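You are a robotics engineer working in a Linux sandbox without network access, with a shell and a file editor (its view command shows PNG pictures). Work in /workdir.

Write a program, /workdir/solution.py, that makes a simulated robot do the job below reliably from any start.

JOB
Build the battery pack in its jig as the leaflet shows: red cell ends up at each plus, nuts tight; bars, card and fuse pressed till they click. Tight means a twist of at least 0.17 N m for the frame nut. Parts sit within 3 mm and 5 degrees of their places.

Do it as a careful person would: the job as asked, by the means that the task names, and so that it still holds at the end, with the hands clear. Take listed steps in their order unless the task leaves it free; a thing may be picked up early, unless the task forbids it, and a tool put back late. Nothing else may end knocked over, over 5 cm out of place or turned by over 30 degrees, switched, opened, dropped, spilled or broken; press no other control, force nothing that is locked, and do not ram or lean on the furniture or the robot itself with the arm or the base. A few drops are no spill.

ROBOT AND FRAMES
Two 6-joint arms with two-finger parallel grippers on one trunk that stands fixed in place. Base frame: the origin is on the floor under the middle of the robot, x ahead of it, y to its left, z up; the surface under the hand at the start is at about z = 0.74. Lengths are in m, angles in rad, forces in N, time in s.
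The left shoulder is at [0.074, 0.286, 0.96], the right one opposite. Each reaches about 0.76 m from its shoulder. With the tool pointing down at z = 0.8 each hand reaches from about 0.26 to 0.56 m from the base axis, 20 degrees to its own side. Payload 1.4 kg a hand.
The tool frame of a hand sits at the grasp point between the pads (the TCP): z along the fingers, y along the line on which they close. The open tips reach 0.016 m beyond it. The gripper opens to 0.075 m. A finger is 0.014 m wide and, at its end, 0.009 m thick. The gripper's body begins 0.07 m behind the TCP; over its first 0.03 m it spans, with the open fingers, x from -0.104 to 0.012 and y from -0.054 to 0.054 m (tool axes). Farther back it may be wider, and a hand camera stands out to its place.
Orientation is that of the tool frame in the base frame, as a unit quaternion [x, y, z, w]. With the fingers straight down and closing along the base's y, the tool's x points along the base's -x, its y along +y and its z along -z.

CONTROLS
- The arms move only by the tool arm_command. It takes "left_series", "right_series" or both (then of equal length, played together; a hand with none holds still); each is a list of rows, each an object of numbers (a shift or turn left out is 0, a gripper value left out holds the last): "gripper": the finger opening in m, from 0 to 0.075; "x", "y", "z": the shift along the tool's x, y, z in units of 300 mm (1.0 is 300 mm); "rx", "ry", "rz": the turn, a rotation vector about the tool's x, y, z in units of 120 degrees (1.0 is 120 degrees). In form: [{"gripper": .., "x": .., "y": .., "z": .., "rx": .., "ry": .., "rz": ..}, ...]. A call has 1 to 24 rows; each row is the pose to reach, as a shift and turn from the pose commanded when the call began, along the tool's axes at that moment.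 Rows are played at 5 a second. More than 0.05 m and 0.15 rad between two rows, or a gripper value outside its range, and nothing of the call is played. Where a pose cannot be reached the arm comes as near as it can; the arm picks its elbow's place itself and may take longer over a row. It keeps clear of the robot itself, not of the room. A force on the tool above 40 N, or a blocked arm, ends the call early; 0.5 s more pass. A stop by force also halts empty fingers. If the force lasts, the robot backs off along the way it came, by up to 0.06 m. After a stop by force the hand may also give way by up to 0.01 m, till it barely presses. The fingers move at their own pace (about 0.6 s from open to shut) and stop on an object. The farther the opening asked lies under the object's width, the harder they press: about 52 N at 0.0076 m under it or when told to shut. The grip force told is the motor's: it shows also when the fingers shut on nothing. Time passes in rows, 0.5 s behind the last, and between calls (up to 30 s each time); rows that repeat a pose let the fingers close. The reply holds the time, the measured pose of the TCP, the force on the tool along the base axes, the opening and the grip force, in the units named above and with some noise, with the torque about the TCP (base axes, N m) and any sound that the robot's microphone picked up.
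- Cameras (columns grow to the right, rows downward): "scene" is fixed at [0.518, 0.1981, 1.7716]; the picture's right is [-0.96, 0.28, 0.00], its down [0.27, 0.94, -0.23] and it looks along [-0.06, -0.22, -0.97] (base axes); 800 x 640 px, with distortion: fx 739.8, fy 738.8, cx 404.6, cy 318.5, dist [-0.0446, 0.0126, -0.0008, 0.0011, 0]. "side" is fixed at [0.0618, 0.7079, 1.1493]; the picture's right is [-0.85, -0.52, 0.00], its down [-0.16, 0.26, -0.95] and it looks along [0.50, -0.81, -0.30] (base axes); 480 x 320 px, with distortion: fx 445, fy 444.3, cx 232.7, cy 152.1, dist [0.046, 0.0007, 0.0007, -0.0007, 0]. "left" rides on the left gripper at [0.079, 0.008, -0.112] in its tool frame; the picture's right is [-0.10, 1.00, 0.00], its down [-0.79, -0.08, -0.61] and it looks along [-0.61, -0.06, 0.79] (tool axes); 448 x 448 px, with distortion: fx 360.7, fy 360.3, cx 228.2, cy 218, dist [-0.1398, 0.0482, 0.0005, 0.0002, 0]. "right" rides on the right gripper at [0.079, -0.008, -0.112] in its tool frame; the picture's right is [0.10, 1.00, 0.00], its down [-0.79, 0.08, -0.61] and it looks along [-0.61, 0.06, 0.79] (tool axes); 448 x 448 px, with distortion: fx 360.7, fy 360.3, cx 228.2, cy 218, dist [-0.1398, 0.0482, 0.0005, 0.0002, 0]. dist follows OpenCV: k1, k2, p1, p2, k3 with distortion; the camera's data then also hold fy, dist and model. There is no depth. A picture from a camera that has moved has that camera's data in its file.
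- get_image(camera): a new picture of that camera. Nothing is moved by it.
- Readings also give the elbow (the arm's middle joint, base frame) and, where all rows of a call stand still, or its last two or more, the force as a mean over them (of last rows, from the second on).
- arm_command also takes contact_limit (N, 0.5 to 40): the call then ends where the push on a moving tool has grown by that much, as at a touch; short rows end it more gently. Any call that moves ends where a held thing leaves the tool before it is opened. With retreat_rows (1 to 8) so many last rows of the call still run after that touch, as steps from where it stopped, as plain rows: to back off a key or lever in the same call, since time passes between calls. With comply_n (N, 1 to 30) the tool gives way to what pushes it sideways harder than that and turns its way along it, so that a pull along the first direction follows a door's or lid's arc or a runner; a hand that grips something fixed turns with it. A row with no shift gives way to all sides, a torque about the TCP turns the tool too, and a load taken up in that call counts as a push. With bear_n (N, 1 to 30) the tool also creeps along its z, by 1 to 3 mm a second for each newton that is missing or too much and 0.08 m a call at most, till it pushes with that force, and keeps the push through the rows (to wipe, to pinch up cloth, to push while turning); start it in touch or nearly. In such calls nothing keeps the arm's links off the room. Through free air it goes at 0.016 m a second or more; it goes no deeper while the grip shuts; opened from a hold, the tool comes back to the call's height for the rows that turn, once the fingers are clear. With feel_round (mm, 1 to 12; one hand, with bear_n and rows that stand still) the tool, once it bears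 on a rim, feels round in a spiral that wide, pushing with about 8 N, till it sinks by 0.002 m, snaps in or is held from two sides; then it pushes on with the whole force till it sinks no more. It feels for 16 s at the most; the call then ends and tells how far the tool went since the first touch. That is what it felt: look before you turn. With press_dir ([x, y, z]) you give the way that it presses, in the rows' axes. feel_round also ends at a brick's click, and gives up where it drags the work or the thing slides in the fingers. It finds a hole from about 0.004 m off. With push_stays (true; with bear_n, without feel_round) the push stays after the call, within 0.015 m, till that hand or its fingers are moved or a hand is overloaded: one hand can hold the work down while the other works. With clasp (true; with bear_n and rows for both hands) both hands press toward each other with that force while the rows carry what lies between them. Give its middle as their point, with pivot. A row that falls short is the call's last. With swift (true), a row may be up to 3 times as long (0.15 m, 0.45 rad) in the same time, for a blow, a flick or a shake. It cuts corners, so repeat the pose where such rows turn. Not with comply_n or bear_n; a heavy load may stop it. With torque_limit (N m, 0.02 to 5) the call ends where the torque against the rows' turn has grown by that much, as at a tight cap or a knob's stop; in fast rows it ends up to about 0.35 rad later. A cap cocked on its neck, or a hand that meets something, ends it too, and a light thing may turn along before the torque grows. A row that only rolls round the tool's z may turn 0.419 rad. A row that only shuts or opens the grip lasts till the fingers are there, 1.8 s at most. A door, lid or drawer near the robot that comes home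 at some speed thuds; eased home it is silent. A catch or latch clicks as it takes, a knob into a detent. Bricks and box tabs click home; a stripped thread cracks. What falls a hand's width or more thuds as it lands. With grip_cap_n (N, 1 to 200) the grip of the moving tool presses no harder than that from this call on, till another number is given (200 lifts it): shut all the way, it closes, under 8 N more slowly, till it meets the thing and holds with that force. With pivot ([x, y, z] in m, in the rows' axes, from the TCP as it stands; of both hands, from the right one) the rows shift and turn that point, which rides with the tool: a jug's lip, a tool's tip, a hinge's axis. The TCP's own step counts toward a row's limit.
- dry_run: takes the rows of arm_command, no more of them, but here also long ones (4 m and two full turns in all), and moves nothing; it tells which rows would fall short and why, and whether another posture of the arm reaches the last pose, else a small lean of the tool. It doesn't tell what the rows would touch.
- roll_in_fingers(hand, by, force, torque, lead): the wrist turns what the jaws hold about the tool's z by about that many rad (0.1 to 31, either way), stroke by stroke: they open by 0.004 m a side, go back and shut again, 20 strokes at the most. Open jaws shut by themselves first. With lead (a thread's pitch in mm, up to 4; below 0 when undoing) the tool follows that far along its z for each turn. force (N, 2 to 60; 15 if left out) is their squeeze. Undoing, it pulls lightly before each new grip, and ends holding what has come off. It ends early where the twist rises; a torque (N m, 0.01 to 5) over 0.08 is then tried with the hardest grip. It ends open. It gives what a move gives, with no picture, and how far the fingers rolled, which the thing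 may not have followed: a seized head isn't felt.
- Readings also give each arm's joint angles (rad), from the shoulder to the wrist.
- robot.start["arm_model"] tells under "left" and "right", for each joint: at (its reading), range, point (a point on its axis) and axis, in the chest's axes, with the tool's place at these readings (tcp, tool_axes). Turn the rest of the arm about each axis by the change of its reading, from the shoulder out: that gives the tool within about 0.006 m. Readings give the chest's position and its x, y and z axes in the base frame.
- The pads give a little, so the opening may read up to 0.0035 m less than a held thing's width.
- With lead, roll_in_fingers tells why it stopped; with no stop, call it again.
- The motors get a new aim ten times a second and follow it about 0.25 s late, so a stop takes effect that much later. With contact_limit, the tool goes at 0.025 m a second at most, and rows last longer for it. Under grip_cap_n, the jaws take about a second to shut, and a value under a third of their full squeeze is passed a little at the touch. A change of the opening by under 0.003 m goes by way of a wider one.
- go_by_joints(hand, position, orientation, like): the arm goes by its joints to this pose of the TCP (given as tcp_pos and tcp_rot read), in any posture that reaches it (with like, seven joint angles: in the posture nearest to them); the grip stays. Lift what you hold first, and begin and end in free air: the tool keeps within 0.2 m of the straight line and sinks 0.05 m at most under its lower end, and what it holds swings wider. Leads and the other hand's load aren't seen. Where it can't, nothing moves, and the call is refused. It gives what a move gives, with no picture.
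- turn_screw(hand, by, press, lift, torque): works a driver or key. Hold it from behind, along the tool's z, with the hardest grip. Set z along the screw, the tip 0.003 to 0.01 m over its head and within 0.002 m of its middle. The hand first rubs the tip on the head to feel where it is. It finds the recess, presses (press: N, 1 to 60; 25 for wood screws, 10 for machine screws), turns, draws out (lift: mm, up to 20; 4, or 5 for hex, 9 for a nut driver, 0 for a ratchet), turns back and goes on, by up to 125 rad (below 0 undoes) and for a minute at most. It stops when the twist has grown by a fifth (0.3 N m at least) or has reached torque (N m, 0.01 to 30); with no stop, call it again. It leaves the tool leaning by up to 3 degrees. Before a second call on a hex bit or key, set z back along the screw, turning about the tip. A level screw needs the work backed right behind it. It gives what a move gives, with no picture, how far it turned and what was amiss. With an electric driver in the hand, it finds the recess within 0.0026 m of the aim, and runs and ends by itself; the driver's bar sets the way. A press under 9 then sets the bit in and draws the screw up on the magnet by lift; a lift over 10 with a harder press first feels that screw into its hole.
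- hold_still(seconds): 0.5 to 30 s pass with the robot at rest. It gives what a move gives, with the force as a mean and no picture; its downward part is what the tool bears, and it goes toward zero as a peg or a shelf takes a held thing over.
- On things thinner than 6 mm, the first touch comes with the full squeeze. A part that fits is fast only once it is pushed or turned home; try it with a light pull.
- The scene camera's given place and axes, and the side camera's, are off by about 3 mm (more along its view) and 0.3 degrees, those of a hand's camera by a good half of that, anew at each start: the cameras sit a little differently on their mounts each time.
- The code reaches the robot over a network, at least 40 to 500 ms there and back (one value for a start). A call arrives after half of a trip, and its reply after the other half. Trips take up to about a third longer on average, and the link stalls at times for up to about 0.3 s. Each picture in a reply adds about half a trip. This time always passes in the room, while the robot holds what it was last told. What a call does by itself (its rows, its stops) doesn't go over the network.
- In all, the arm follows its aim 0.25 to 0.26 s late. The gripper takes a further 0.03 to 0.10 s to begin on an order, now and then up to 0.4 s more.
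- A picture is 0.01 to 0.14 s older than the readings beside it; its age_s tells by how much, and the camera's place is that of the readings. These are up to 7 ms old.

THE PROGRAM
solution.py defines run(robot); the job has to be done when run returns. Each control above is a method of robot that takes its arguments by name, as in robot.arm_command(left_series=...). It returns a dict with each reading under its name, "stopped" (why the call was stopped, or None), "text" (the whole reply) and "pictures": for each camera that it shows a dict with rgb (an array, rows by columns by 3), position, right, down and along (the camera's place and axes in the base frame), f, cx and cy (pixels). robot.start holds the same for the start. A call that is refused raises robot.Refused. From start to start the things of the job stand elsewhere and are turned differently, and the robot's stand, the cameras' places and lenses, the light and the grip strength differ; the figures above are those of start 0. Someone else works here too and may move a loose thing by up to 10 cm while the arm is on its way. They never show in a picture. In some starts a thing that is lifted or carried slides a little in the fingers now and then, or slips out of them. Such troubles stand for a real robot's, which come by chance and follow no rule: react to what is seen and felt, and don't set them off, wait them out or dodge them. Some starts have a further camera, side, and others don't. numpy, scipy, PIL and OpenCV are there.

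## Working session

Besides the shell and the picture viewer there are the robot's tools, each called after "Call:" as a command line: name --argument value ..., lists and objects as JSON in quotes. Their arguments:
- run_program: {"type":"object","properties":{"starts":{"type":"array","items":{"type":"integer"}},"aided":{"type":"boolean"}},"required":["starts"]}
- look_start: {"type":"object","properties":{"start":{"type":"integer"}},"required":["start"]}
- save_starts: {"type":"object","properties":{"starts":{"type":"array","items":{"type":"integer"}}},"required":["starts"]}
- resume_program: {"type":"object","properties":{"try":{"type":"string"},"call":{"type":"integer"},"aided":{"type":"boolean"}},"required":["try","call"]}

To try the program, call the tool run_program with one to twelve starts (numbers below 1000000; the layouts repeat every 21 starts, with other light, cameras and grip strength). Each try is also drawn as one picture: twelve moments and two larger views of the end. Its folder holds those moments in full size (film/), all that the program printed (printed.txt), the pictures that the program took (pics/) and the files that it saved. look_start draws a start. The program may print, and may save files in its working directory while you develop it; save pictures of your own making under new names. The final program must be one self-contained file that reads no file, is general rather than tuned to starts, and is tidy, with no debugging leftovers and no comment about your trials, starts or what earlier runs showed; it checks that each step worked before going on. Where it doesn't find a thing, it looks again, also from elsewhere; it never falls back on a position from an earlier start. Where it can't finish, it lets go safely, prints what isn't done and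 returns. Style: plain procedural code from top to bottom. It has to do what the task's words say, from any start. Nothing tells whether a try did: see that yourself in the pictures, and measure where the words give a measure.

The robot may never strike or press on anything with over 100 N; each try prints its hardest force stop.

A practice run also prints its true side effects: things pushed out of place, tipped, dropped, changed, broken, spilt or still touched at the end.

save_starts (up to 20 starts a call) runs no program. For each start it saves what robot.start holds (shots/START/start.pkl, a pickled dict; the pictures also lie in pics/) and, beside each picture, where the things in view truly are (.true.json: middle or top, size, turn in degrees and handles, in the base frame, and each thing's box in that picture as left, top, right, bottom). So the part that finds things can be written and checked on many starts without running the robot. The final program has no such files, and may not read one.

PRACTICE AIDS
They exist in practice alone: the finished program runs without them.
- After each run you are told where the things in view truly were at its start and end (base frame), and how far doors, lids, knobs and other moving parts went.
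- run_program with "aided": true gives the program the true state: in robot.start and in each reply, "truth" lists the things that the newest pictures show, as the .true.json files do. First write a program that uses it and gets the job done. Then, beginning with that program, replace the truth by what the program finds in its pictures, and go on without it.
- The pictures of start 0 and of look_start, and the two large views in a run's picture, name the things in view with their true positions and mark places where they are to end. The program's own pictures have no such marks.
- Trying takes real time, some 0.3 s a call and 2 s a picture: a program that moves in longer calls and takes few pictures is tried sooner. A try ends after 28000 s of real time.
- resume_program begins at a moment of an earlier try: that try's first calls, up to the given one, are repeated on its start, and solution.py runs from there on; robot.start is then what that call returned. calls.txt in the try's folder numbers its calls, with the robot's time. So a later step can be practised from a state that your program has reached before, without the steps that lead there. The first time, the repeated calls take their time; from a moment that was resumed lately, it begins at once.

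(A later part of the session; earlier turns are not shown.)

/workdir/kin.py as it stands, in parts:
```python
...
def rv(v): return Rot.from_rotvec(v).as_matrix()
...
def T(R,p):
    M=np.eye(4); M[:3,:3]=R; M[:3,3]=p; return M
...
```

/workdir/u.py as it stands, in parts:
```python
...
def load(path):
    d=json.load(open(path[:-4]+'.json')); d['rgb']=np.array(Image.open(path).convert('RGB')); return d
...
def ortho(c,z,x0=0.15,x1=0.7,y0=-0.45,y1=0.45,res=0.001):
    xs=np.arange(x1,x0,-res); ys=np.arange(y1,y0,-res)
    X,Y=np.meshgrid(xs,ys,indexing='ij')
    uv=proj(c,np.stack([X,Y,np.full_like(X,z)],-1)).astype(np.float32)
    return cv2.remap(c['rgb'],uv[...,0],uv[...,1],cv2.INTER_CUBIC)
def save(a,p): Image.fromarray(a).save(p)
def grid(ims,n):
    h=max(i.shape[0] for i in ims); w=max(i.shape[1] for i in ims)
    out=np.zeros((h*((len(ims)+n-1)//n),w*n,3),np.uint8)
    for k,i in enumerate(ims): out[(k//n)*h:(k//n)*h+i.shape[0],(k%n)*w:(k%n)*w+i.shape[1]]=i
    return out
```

```bash
cd /workdir; python3 -c "
import pickle
L,s=pickle.load(open('runs/005_start2/log.pkl','rb'))
print([l for l in L[44][2]['text'].split('\n') if not l.startswith(('left_','right_','chest'))]); print(L[44][2].keys())
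from u import *
import glob
f=sorted(glob.glob('runs/005_start2/pics/*_left.png'))[1:]
print(f)
save(grid([load(x)['rgb'][:340] for x in f[1:13]],4),'v/a.png')
f=sorted(glob.glob('runs/005_start2/pics/*_right.png'))[1:]
print(f)
save(grid([load(x)['rgb'][:340] for x in f[:8]+f[11:]],4),'v/b.png')
"
```

```text
['time: 46.1', "right hand out of reach, approached as far as the arm can: row 2 (row 2: the arm would meet the robot's body; short by 0.024 m and 0.017 rad)", "right joints allow a turn about the tool's z of: [1.92, -2.269]"]
dict_keys(['stopped', 'text', 'time', 'left_tcp_pos', 'left_tcp_rot', 'left_wrist_force', 'left_moment', 'left_finger_gap', 'left_grasp_force', 'left_joint angles', 'left_elbow', 'right_tcp_pos', 'right_tcp_rot', 'right_wrist_force', 'right_moment', 'right_finger_gap', 'right_grasp_force', 'right_joint angles', 'right_elbow', 'right hand out of reach, approached as far as the arm can', "right joints allow a turn about the tool's z of", 'chest position', 'chest axes'])
['runs/005_start2/pics/002_left.png', 'runs/005_start2/pics/004_left.png', 'runs/005_start2/pics/006_left.png', 'runs/005_start2/pics/009_left.png', 'runs/005_start2/pics/011_left.png', 'runs/005_start2/pics/013_left.png', 'runs/005_start2/pics/015_left.png', 'runs/005_start2/pics/018_left.png', 'runs/005_start2/pics/020_left.png', 'runs/005_start2/pics/022_left.png', 'runs/005_start2/pics/025_left.png', 'runs/005_start2/pics/027_left.png', 'runs/005_start2/pics/029_left.png', 'runs/005_start2/pics/032_left.png']
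['runs/005_start2/pics/037_right.png', 'runs/005_start2/pics/039_right.png', 'runs/005_start2/pics/041_right.png', 'runs/005_start2/pics/044_right.png', 'runs/005_start2/pics/046_right.png', 'runs/005_start2/pics/049_right.png', 'runs/005_start2/pics/051_right.png', 'runs/005_start2/pics/053_right.png', 'runs/005_start2/pics/056_right.png', 'runs/005_start2/pics/058_right.png', 'runs/005_start2/pics/060_right.png', 'runs/005_start2/pics/063_right.png', 'runs/005_start2/pics/065_right.png', 'runs/005_start2/pics/067_right.png', 'runs/005_start2/pics/069_right.png']
```

View /workdir/v/a.png

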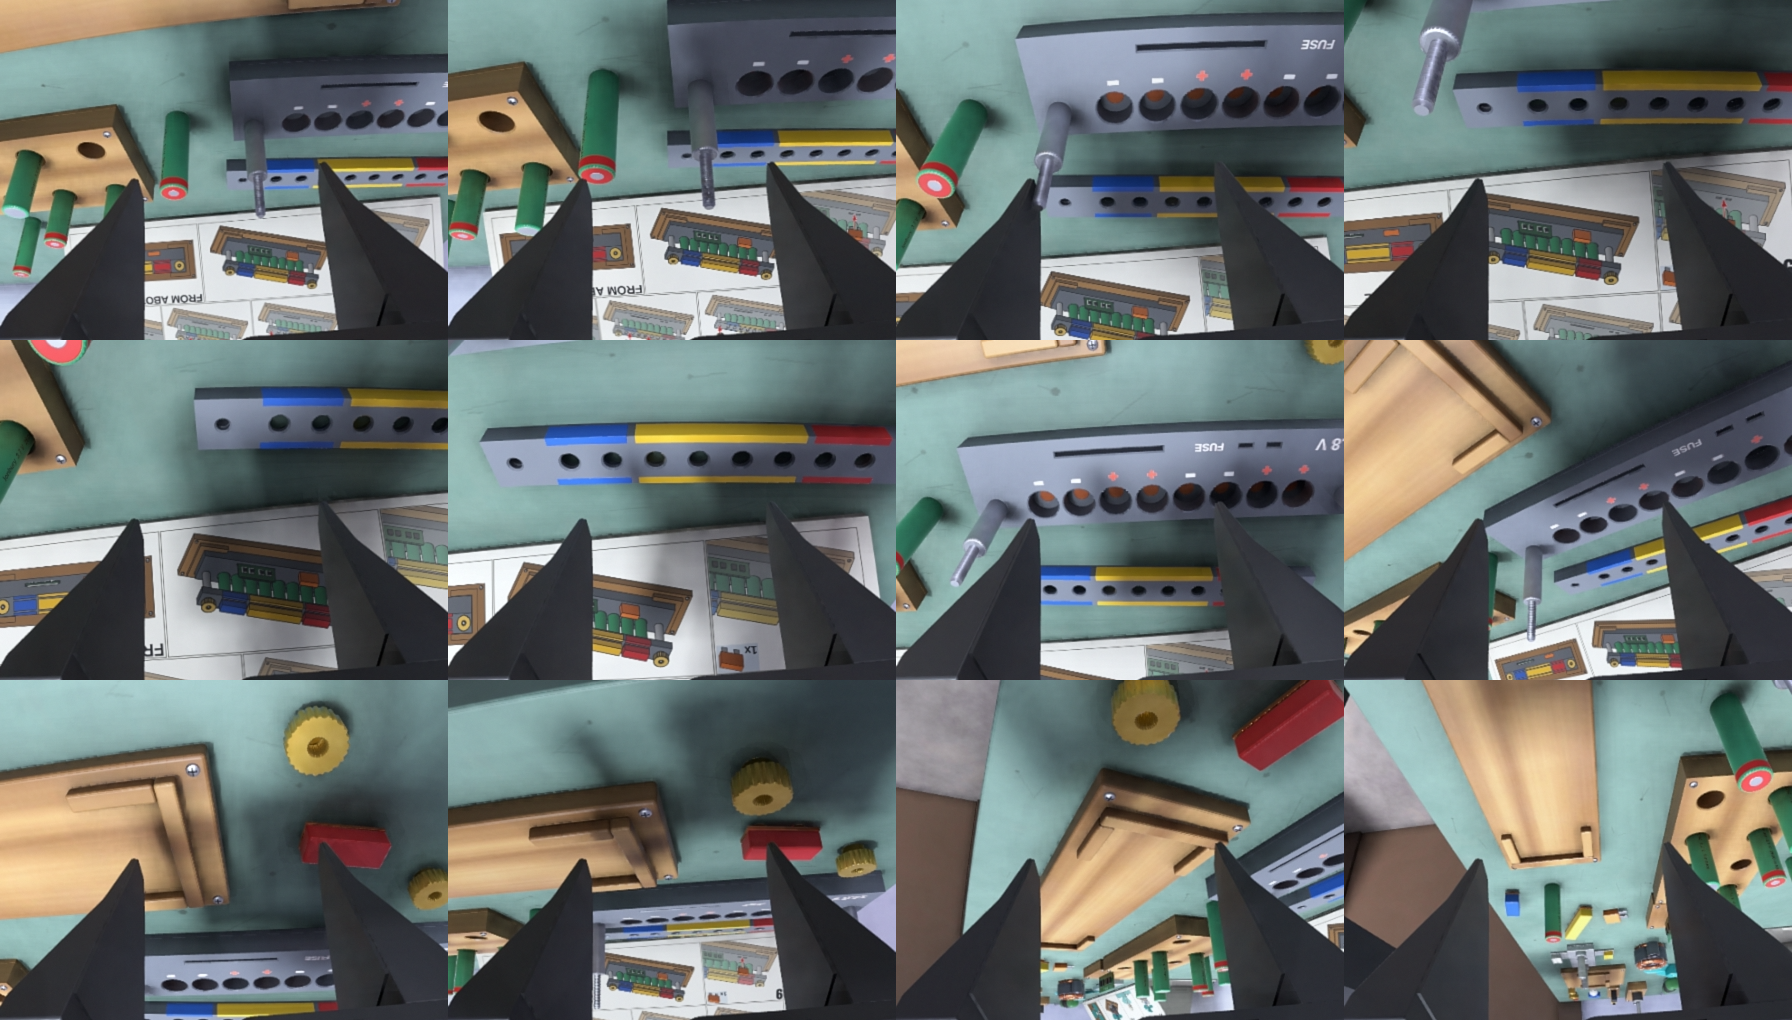

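View /workdir/v/b.png

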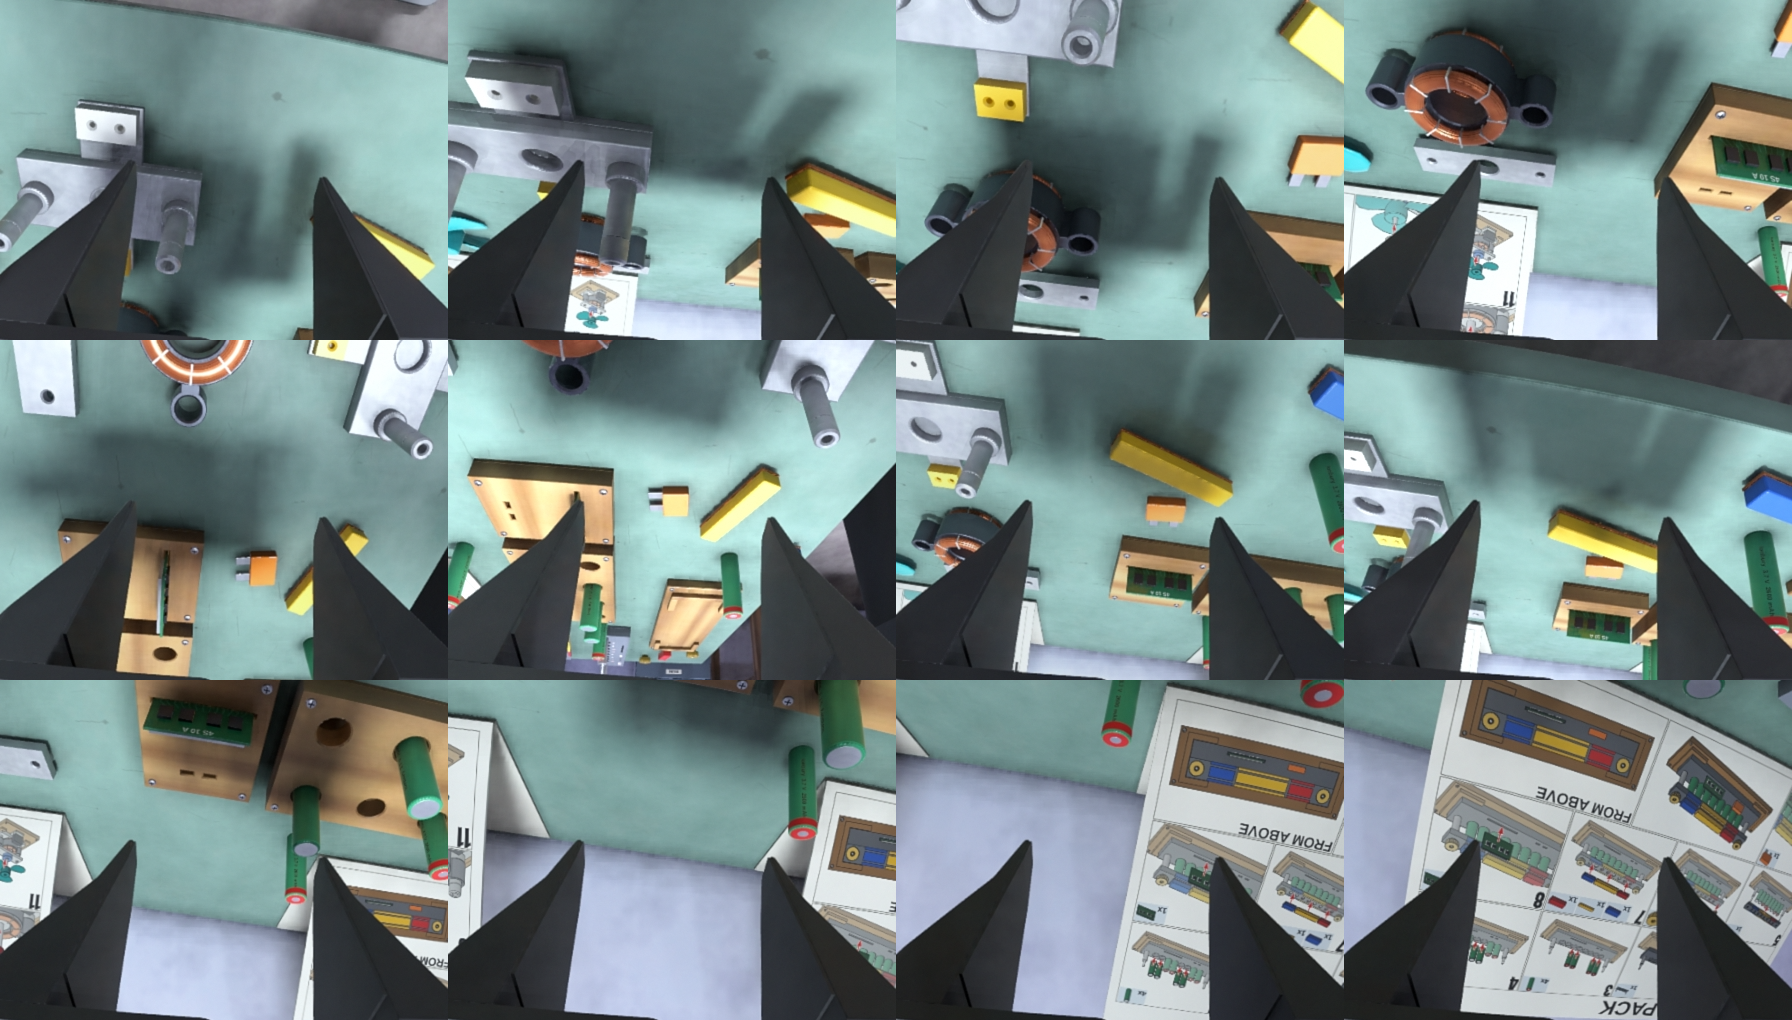

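```bash
cd /workdir; python3 -c "
from u import *
c=load('shots/2/pics/000_scene.png')
res=0.0005
o=ortho(c,0.755,x0=0.27,x1=0.65,y0=-0.33,y1=0.42,res=res).copy()
for x in np.arange(0.28,0.65,0.02):
    r=int(round((0.65-x)/res)); cv2.putText(o,'%d'%round(x*1000),(0,r+4),0,0.4,(255,255,0),1)
    for y in np.arange(-0.32,0.42,0.02):
        cv2.circle(o,(int(round((0.42-y)/res)),r),1,(255,0,255),-1)
for y in np.arange(-0.32,0.42,0.02): cv2.putText(o,'%d'%round(y*1000),(int((0.42-y)/res)-12,12),0,0.38,(255,255,0),1)
save(o,'v/a.png')
ims=[load('runs/005_start2/pics/'+n+'.png')['rgb'][a:b,c:d] for n,a,b,c,d in [('013_left',30,170,170,448),('022_left',0,140,170,448),('056_right',60,200,170,448),('053_right',130,270,170,448)]]
save(cv2.resize(grid(ims,2),None,fx=3,fy=3,interpolation=cv2.INTER_CUBIC),'v/b.png')
"
```

```text
(no output)
```

View /workdir/v/a.png

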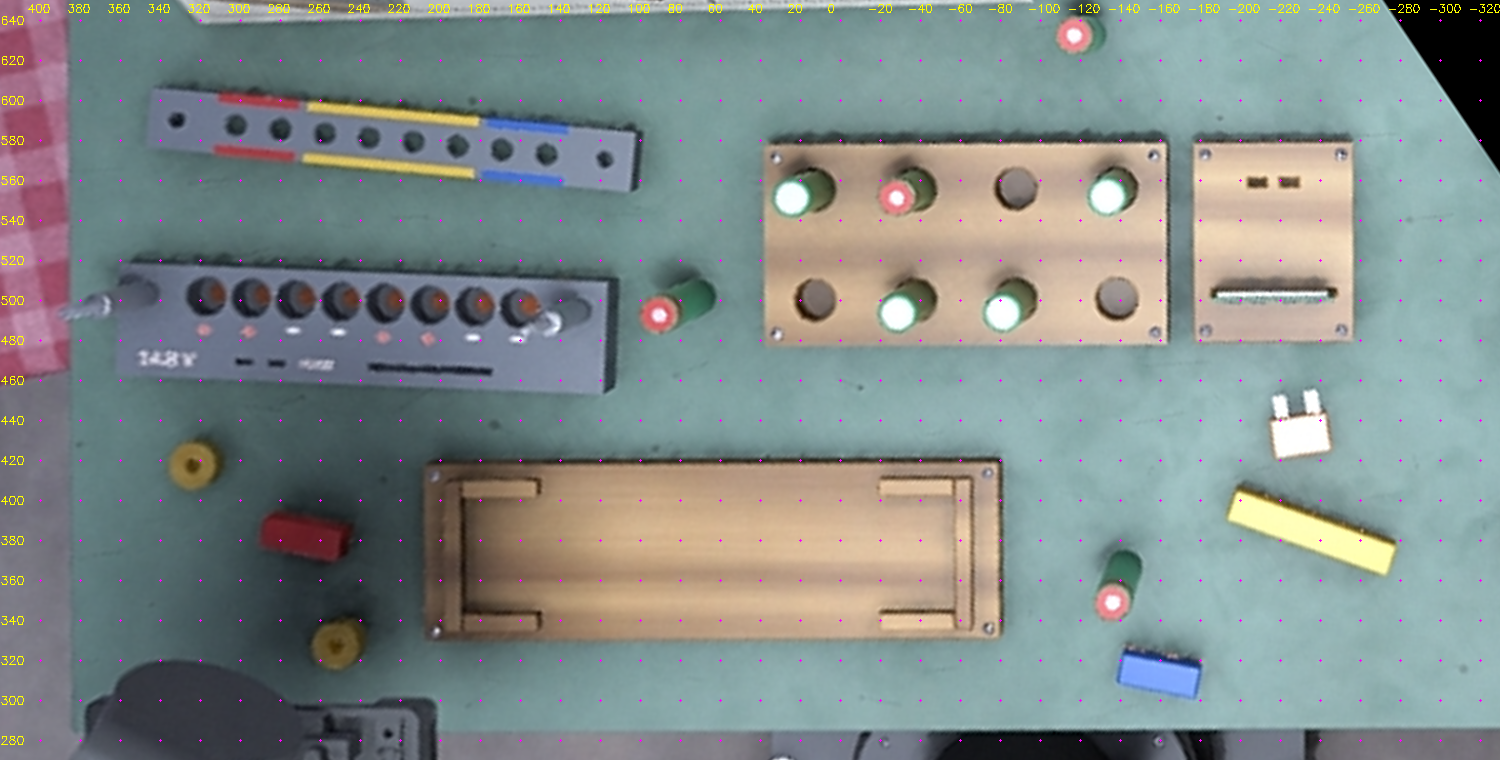

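View /workdir/v/b.png

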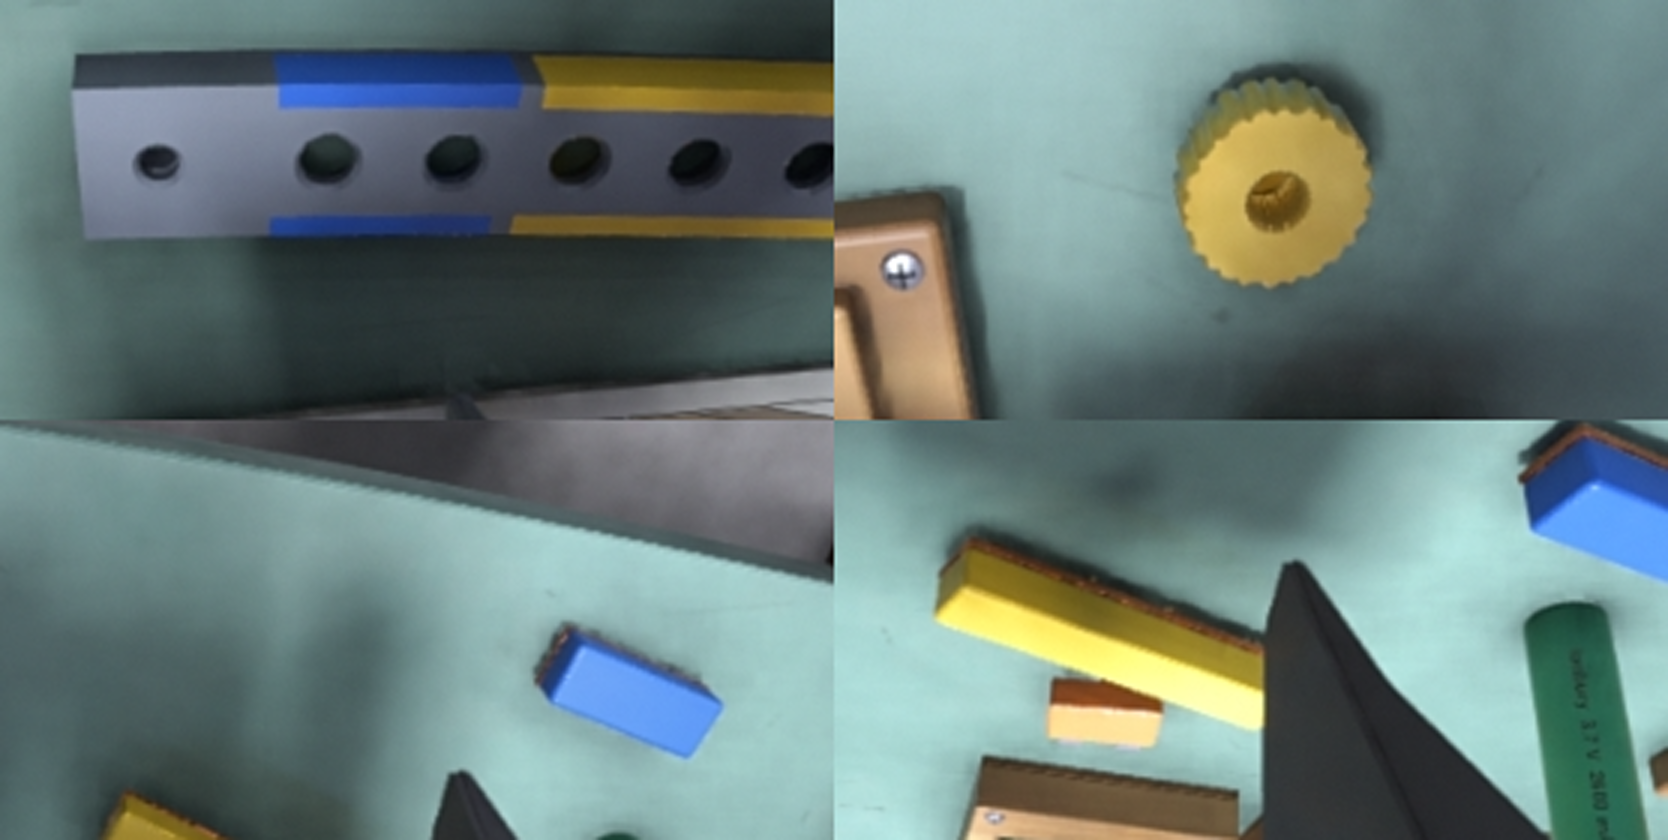

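```bash
cd /workdir; cat > fit.py <<'EOF'
import numpy as np, cv2
from kin import *
from u import load,save,grid
def campose(c):
    u,_,vt=np.linalg.svd(np.array([c['right'],c['down'],c['along']]).T)
    return T(u@vt,c['position'])
def inv(M): return T(M[:3,:3].T,-M[:3,:3].T@M[:3,3])
def ap(M,P): return P@M[:3,:3].T+M[:3,3]
def pix(c,q):
    z=np.maximum(q[...,2],1e-3)
    x=q[...,0]/z; y=q[...,1]/z
    k1,k2,p1,p2,k3=c['dist']
    r2=np.minimum(x*x+y*y,3); s=1+k1*r2+k2*r2*r2+k3*r2**3
    return np.stack([c['f']*(x*s+2*p1*x*y+p2*(r2+2*x*x))+c['cx'],c['fy']*(y*s+p1*(r2+2*y*y)+2*p2*x*y)+c['cy']],-1)
def outline(prims,eye,nom=None,step=3.0):
    """edge samples in mm; nom fixes sample counts"""
    P=[];D=[];V=[];I=[]
    def line(a,b,vis,L,k):
        n=max(2,int(L/step)); t=((np.arange(n)+.5)/n)[:,None]; a=np.array(a,float); b=np.array(b,float)
        P.append(a+t*(b-a)); D.append(np.tile((b-a)/np.linalg.norm(b-a),(n,1))); V.append(np.full(n,bool(vis))); I.append(np.full(n,k))
    def circ(x,y,r,z,r0,k,vis):
        n=max(10,int(6.28*r0/step*1.5)); a=(np.arange(n)+.5)*2*np.pi/n; c,s=np.cos(a),np.sin(a)
        p=np.c_[x+r*c,y+r*s,np.full(n,z)]
        P.append(p); D.append(np.c_[-s,c,0*s]); V.append(vis|(((eye[0]-p[:,0])*c+(eye[1]-p[:,1])*s>0)&(vis is not None))); I.append(np.full(n,k))
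    for k,(p,p0) in enumerate(zip(prims,nom or prims)):
        kind=p[0]
        if kind in('box','top'):
            b=np.array(p[1:7],float).reshape(3,2); b0=np.array(p0[1:7],float).reshape(3,2)
            f=np.c_[eye<b[:,0],eye>b[:,1]]
            for ax in range(3):
                u,v=(ax+1)%3,(ax+2)%3
                for i in(0,1):
                    for j in(0,1):
                        a=np.zeros(3); a[u]=b[u,i]; a[v]=b[v,j]; e=a.copy(); a[ax]=b[ax,0]; e[ax]=b[ax,1]
                        if kind=='top' and (ax==2 or a[2]==b[2,0]): continue
                        line(a,e,f[u,i] or f[v,j],b0[ax,1]-b0[ax,0],k)
        elif kind=='rect':
            x0,x1,y0,y1,z=p[1:]
            for a,b,L in(((x0,y0),(x1,y0),p0[2]-p0[1]),((x1,y0),(x1,y1),p0[4]-p0[3]),((x1,y1),(x0,y1),p0[2]-p0[1]),((x0,y1),(x0,y0),p0[4]-p0[3])):
                line(a+(z,),b+(z,),eye[2]>z,L,k)
        elif kind=='ring': circ(*p[1:5],p0[3],k,np.bool_(eye[2]>p[4]))
        elif kind=='cyl':
            x,y,r,z0,z1=p[1:]
            circ(x,y,r,z1,p0[3],k,np.bool_(eye[2]>z1)); circ(x,y,r,z0,p0[3],k,np.bool_(eye[2]<z0))
            d=np.hypot(eye[0]-x,eye[1]-y); a=np.arctan2(eye[1]-y,eye[0]-x); h=np.arccos(min(1,r/d))
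            for s in(-h,h): line((x+r*np.cos(a+s),y+r*np.sin(a+s),z0),(x+r*np.cos(a+s),y+r*np.sin(a+s),z1),d>1.5*r,p0[5]-p0[4],k)
    return np.vstack(P),np.vstack(D),np.concatenate(V),np.concatenate(I)
def hidden(prims,eye,P,shrink=0.3):
    d=P-eye; out=np.zeros(len(P),bool); d=np.where(np.abs(d)<1e-9,1e-9,d)
    for p in prims:
        if p[0] in('box','top','solid'):
            b=np.array(p[1:7],float).reshape(3,2)+[shrink,-shrink]
            t0=(b[:,0]-eye)/d; t1=(b[:,1]-eye)/d
            out|=np.maximum(np.minimum(t0,t1).max(1),0)<np.minimum(np.maximum(t0,t1).min(1),1)
        elif p[0]=='cyl':
            x,y,r,z0,z1=p[1:]; e=eye[:2]-(x,y)
            a=(d[:,:2]**2).sum(1); b=d[:,:2]@e; s=np.sqrt(np.maximum(b*b-a*(e@e-(r-shrink)**2),0))
            t0=(z0+shrink-eye[2])/d[:,2]; t1=(z1-shrink-eye[2])/d[:,2]
            out|=np.maximum(np.maximum((-b-s)/a,np.minimum(t0,t1)),0)<np.minimum(np.minimum((-b+s)/a,np.maximum(t0,t1)),1)
    return out
def samp(im,uv):
    uv=uv.astype(np.float32); sh=uv.shape[:-1]; uv=uv.reshape(-1,sh[-1],2)
    o=cv2.remap(im,uv[...,0],uv[...,1],cv2.INTER_LINEAR,borderMode=cv2.BORDER_REPLICATE)
    return o.reshape(sh+im.shape[2:])
def grads(rgb):
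    g=cv2.GaussianBlur(rgb.astype(np.float32),(0,0),0.6)
    return cv2.Sobel(g,cv2.CV_32F,1,0,ksize=1)/2,cv2.Sobel(g,cv2.CV_32F,0,1,ksize=1)/2
def search(G,uv,n,reach,thr=4):
    s=np.arange(-reach-1,reach+1.01,0.5); t=np.c_[-n[:,1],n[:,0]]; g=0
    for o in(-1,0,1):
        q=uv[:,None]+n[:,None]*s[None,:,None]+o*t[:,None]
        g=g+samp(G[0],q)*n[:,None,None,0]+samp(G[1],q)*n[:,None,None,1]
    m=np.linalg.norm(g/3,axis=2)
    pk=(m[:,1:-1]>=m[:,:-2])&(m[:,1:-1]>m[:,2:])&(m[:,1:-1]>thr)
    sc=pk*np.minimum(m[:,1:-1],30)**.5*np.exp(-.5*(s[1:-1]/reach*1.5)**2)
    i=sc.argmax(1)+1; r=np.arange(len(uv))
    a,b,c=m[r,i-1],m[r,i],m[r,i+1]
    return s[i]+0.25*(a-c)/np.minimum(a-2*b+c,-1e-6),sc.max(1)>0
EOF
cat > mod.py <<'EOF'
import numpy as np
D0=dict(jx=44,jy=143,jz=10,jsx=39,jsy=138,jsr=2.5,jix=29,jiy=122.5,jw=8,jl=85,jh=16,jex=37,
 hx=28,hy=122,hz=20,hpx=12,hpr=9.5,hp=22,hty=107,htr=6,htz=68,hsr=3,hsz=98,hcx=-18,hcw=1.5,hcy0=-66,hcy1=-4,hfx=-18,hfw=1.5,hfy0=42,hfy1=58,hfl=4.5,hmx=-3,
 fx=15,fy=121,fz=10,fr=5.5,fer=4,fp=22,fty=107,fcx=10,fcg=2,
 rx=50,ry=100,rz=20,rsx=44,rsy=94,rhx=27.5,rhp=50,rhr=10,
 kx=50,ky=40,kz=20,ksx=44,ksy=34,kfx=30,kfw=2,kfy=8,kfl=4.5,
 cr=9,cz=65,cdr=4,
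 bx=8.5,by=20,bY=42,bz0=6,bz1=16,nr=12,nz=12,nh=4,
 ux=10,uy=14,uz=10,ubl=12,uby=8,ubw=3.5,ubz=5,
 dx=1,dy=30,dz=36)
def models(d):
    g=type('g',(),d); m={}
    m['jig']=[('box',-g.jx,g.jx,-g.jy,g.jy,0,g.jz)]+[('ring',a*g.jsx,b*g.jsy,g.jsr,g.jz+.5) for a in(-1,1) for b in(-1,1)]
    for b in(-1,1):
        m['jig'].append(('top',-g.jex,g.jex,*sorted((b*g.jiy,b*(g.jiy+g.jw))),g.jz,g.jh))
        for a in(-1,1): m['jig'].append(('top',*sorted((a*g.jix,a*(g.jix+g.jw))),*sorted((b*g.jl,b*g.jiy)),g.jz,g.jh))
    m['holder']=[('box',-g.hx,g.hx,-g.hy,g.hy,0,g.hz)]+[('ring',g.hpx,(i-3.5)*g.hp,g.hpr,g.hz) for i in range(8)]
    for b in(-1,1): m['holder']+=[('cyl',g.hpx,b*g.hty,g.htr,g.hz,g.htz),('cyl',g.hpx,b*g.hty,g.hsr,g.htz,g.hsz)]
    m['holder']+=[('rect',g.hcx-g.hcw,g.hcx+g.hcw,g.hcy0,g.hcy1,g.hz)]+[('rect',g.hfx-g.hfw,g.hfx+g.hfw,y-g.hfl,y+g.hfl,g.hz) for y in(g.hfy0,g.hfy1)]
    m['frame']=[('box',-g.fx,g.fx,-g.fy,g.fy,0,g.fz)]+[('ring',0,(i-3.5)*g.fp,g.fr,g.fz) for i in range(8)]+[('ring',0,b*g.fty,g.fer,g.fz) for b in(-1,1)]
    for a in(-1,1):
        for y0,y1 in((-88,-44),(-44,44),(44,88)): m['frame'].append(('rect',*sorted((a*g.fcx,a*g.fx)),y0+g.fcg,y1-g.fcg,g.fz))
    m['rack']=[('box',-g.rx,g.rx,-g.ry,g.ry,0,g.rz)]+[('ring',a*g.rsx,b*g.rsy,g.jsr,g.rz+.5) for a in(-1,1) for b in(-1,1)]+[('ring',a*g.rhx,(i-1.5)*g.rhp,g.rhr,g.rz) for a in(-1,1) for i in range(4)]
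    m['krack']=[('box',-g.kx,g.kx,-g.ky,g.ky,0,g.kz)]+[('ring',a*g.ksx,b*g.ksy,g.jsr,g.kz+.5) for a in(-1,1) for b in(-1,1)]+[('rect',g.kfx-g.kfw,g.kfx+g.kfw,b*g.kfy-g.kfl,b*g.kfy+g.kfl,g.kz) for b in(-1,1)]
    m['cell']=[('cyl',0,0,g.cr,0,g.cz)]
    m['plus']=[('cyl',0,0,g.cr,0,g.cz),('ring',0,0,g.cdr,g.cz+.3)]
    m['bar']=[('box',-g.bx,g.bx,-g.by,g.by,g.bz0,g.bz1)]
    m['long']=[('box',-g.bx,g.bx,-g.bY,g.bY,g.bz0,g.bz1)]
    m['nut']=[('cyl',0,0,g.nr,0,g.nz),('ring',0,0,g.nh,g.nz)]
    m['fuse']=[('box',-g.ux,g.ux,-g.uy,g.uy,0,g.uz)]+[('rect',g.ux,g.ux+g.ubl,b*g.uby-g.ubw,b*g.uby+g.ubw,g.ubz) for b in(-1,1)]
    m['card']=[('box',-g.dx,g.dx,-g.dy,g.dy,0,g.dz)]
    return m
EOF
cat > ba0.py <<'EOF'
from fit import *
from mod import *
import pickle,glob
from u import ortho
# initial object poses for start 2: kind,x,y,z,yaw
O=[['jig',375,63,0,0],['holder',488,237,0,-2.2],['frame',580,224,0,-5.1],['rack',528.5,-63,0,0],['krack',529.5,-216.5,0,0],['card',504,-216.5,10,0],
['plus',503,68,0,0],['plus',368,-143,0,0],['plus',634,-124,0,0],['plus',556,-38,2,0],['cell',556,12,2,0],['cell',556,-138,2,0],['cell',501,-38,2,0],['cell',501,-88,2,0],
['bar',382,268,0,-12],['bar',313,-159,0,-12],['long',385,-235,0,-20],['nut',417,323,0,0],['nut',328,252,0,0],['fuse',432,-230,0,8]]
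def opose(o,z0): return T(rv([0,0,np.radians(o[4])]),np.array([o[1],o[2],o[3]+z0])/1e3)
def handmask(rgb):
    return np.zeros(rgb.shape[:2],bool)
def view(c,C,M,O,poses,nom=None,step=3):
    out=[]
    eyes=[ap(inv(p),C[:3,3])*1e3 for p in poses]
    for k,o in enumerate(O):
        P,D,V,I=outline(M[o[0]],eyes[k],nom and nom[o[0]],step)
        W=ap(poses[k],P/1e3); q=ap(inv(C),W); uv=pix(c,q)
        h,w=c['rgb'].shape[:2]
        V&=(q[:,2]>0.03)&(uv[:,0]>3)&(uv[:,0]<w-4)&(uv[:,1]>3)&(uv[:,1]<h-4)&(np.hypot(q[:,0],q[:,1])<1.2*q[:,2])
        if 'mask' in c: V&=samp(c['mask'],uv[None])[0]==0
        if not V.any(): out.append(None); continue
        idx=np.where(V)[0]
        for j,o2 in enumerate(O):
            idx=idx[~hidden(M[o2[0]],eyes[j],ap(inv(poses[j]),W[idx])*1e3)]
        if not len(idx): out.append(None); continue
        t=pix(c,ap(inv(C),ap(poses[k],(P[idx]+.1*D[idx])/1e3)))-uv[idx]
        L=np.linalg.norm(t,axis=1); n=np.c_[t[:,1],-t[:,0]]/L[:,None]
        out.append(dict(idx=idx,uv=uv[idx],n=n,W=W[idx],I=I[idx],L=L*10*step))
    return out
def draw(c,vs,s=2):
    im=cv2.resize(c['rgb'],None,fx=s,fy=s,interpolation=cv2.INTER_CUBIC)
    for v in vs:
        if v:
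            for p in v['uv']: cv2.circle(im,tuple(np.round(((p+.5)*s-.5)*16).astype(int)),10,(255,0,255),-1,cv2.LINE_AA,4)
    return im
def getviews(run):
    L,s=pickle.load(open(f'runs/{run}/log.pkl','rb')); V=[]
    for l in L:
        if 'pic' in l[2]:
            c=dict(l[2]['pic']); c['name']=l[1]['camera']; c['state']=l[2]['state']; c['cmd']=l[3]; V.append(c)
    return V,s
if __name__=='__main__':
    V=getviews('004_start2')[0]+getviews('005_start2')[0]
    for h in('left','right'):
        med=np.max([c['rgb'].max(2) for c in V if c['name']==h],0)
        sd=np.std([c['rgb'].astype(float).mean(2) for c in V if c['name']==h],0)
        m=(sd<22).astype(np.uint8); m=cv2.morphologyEx(m,cv2.MORPH_OPEN,np.ones((3,3))); m[335:]=1
        m=cv2.dilate(m,np.ones((11,11)))*255; np.save(f'v/mask_{h}.npy',m)
    M=models(D0); poses=[opose(o,740) for o in O]
    ims=[]
    for i in(0,4,12,15):
        c=V[i]; c['mask']=np.load(f"v/mask_{c['name']}.npy"); ims.append(draw(c,view(c,campose(c),M,O,poses))[:700])
    save(grid(ims,2),'v/a.png')
EOF
python3 ba0.py
```

```text
(no output)
```

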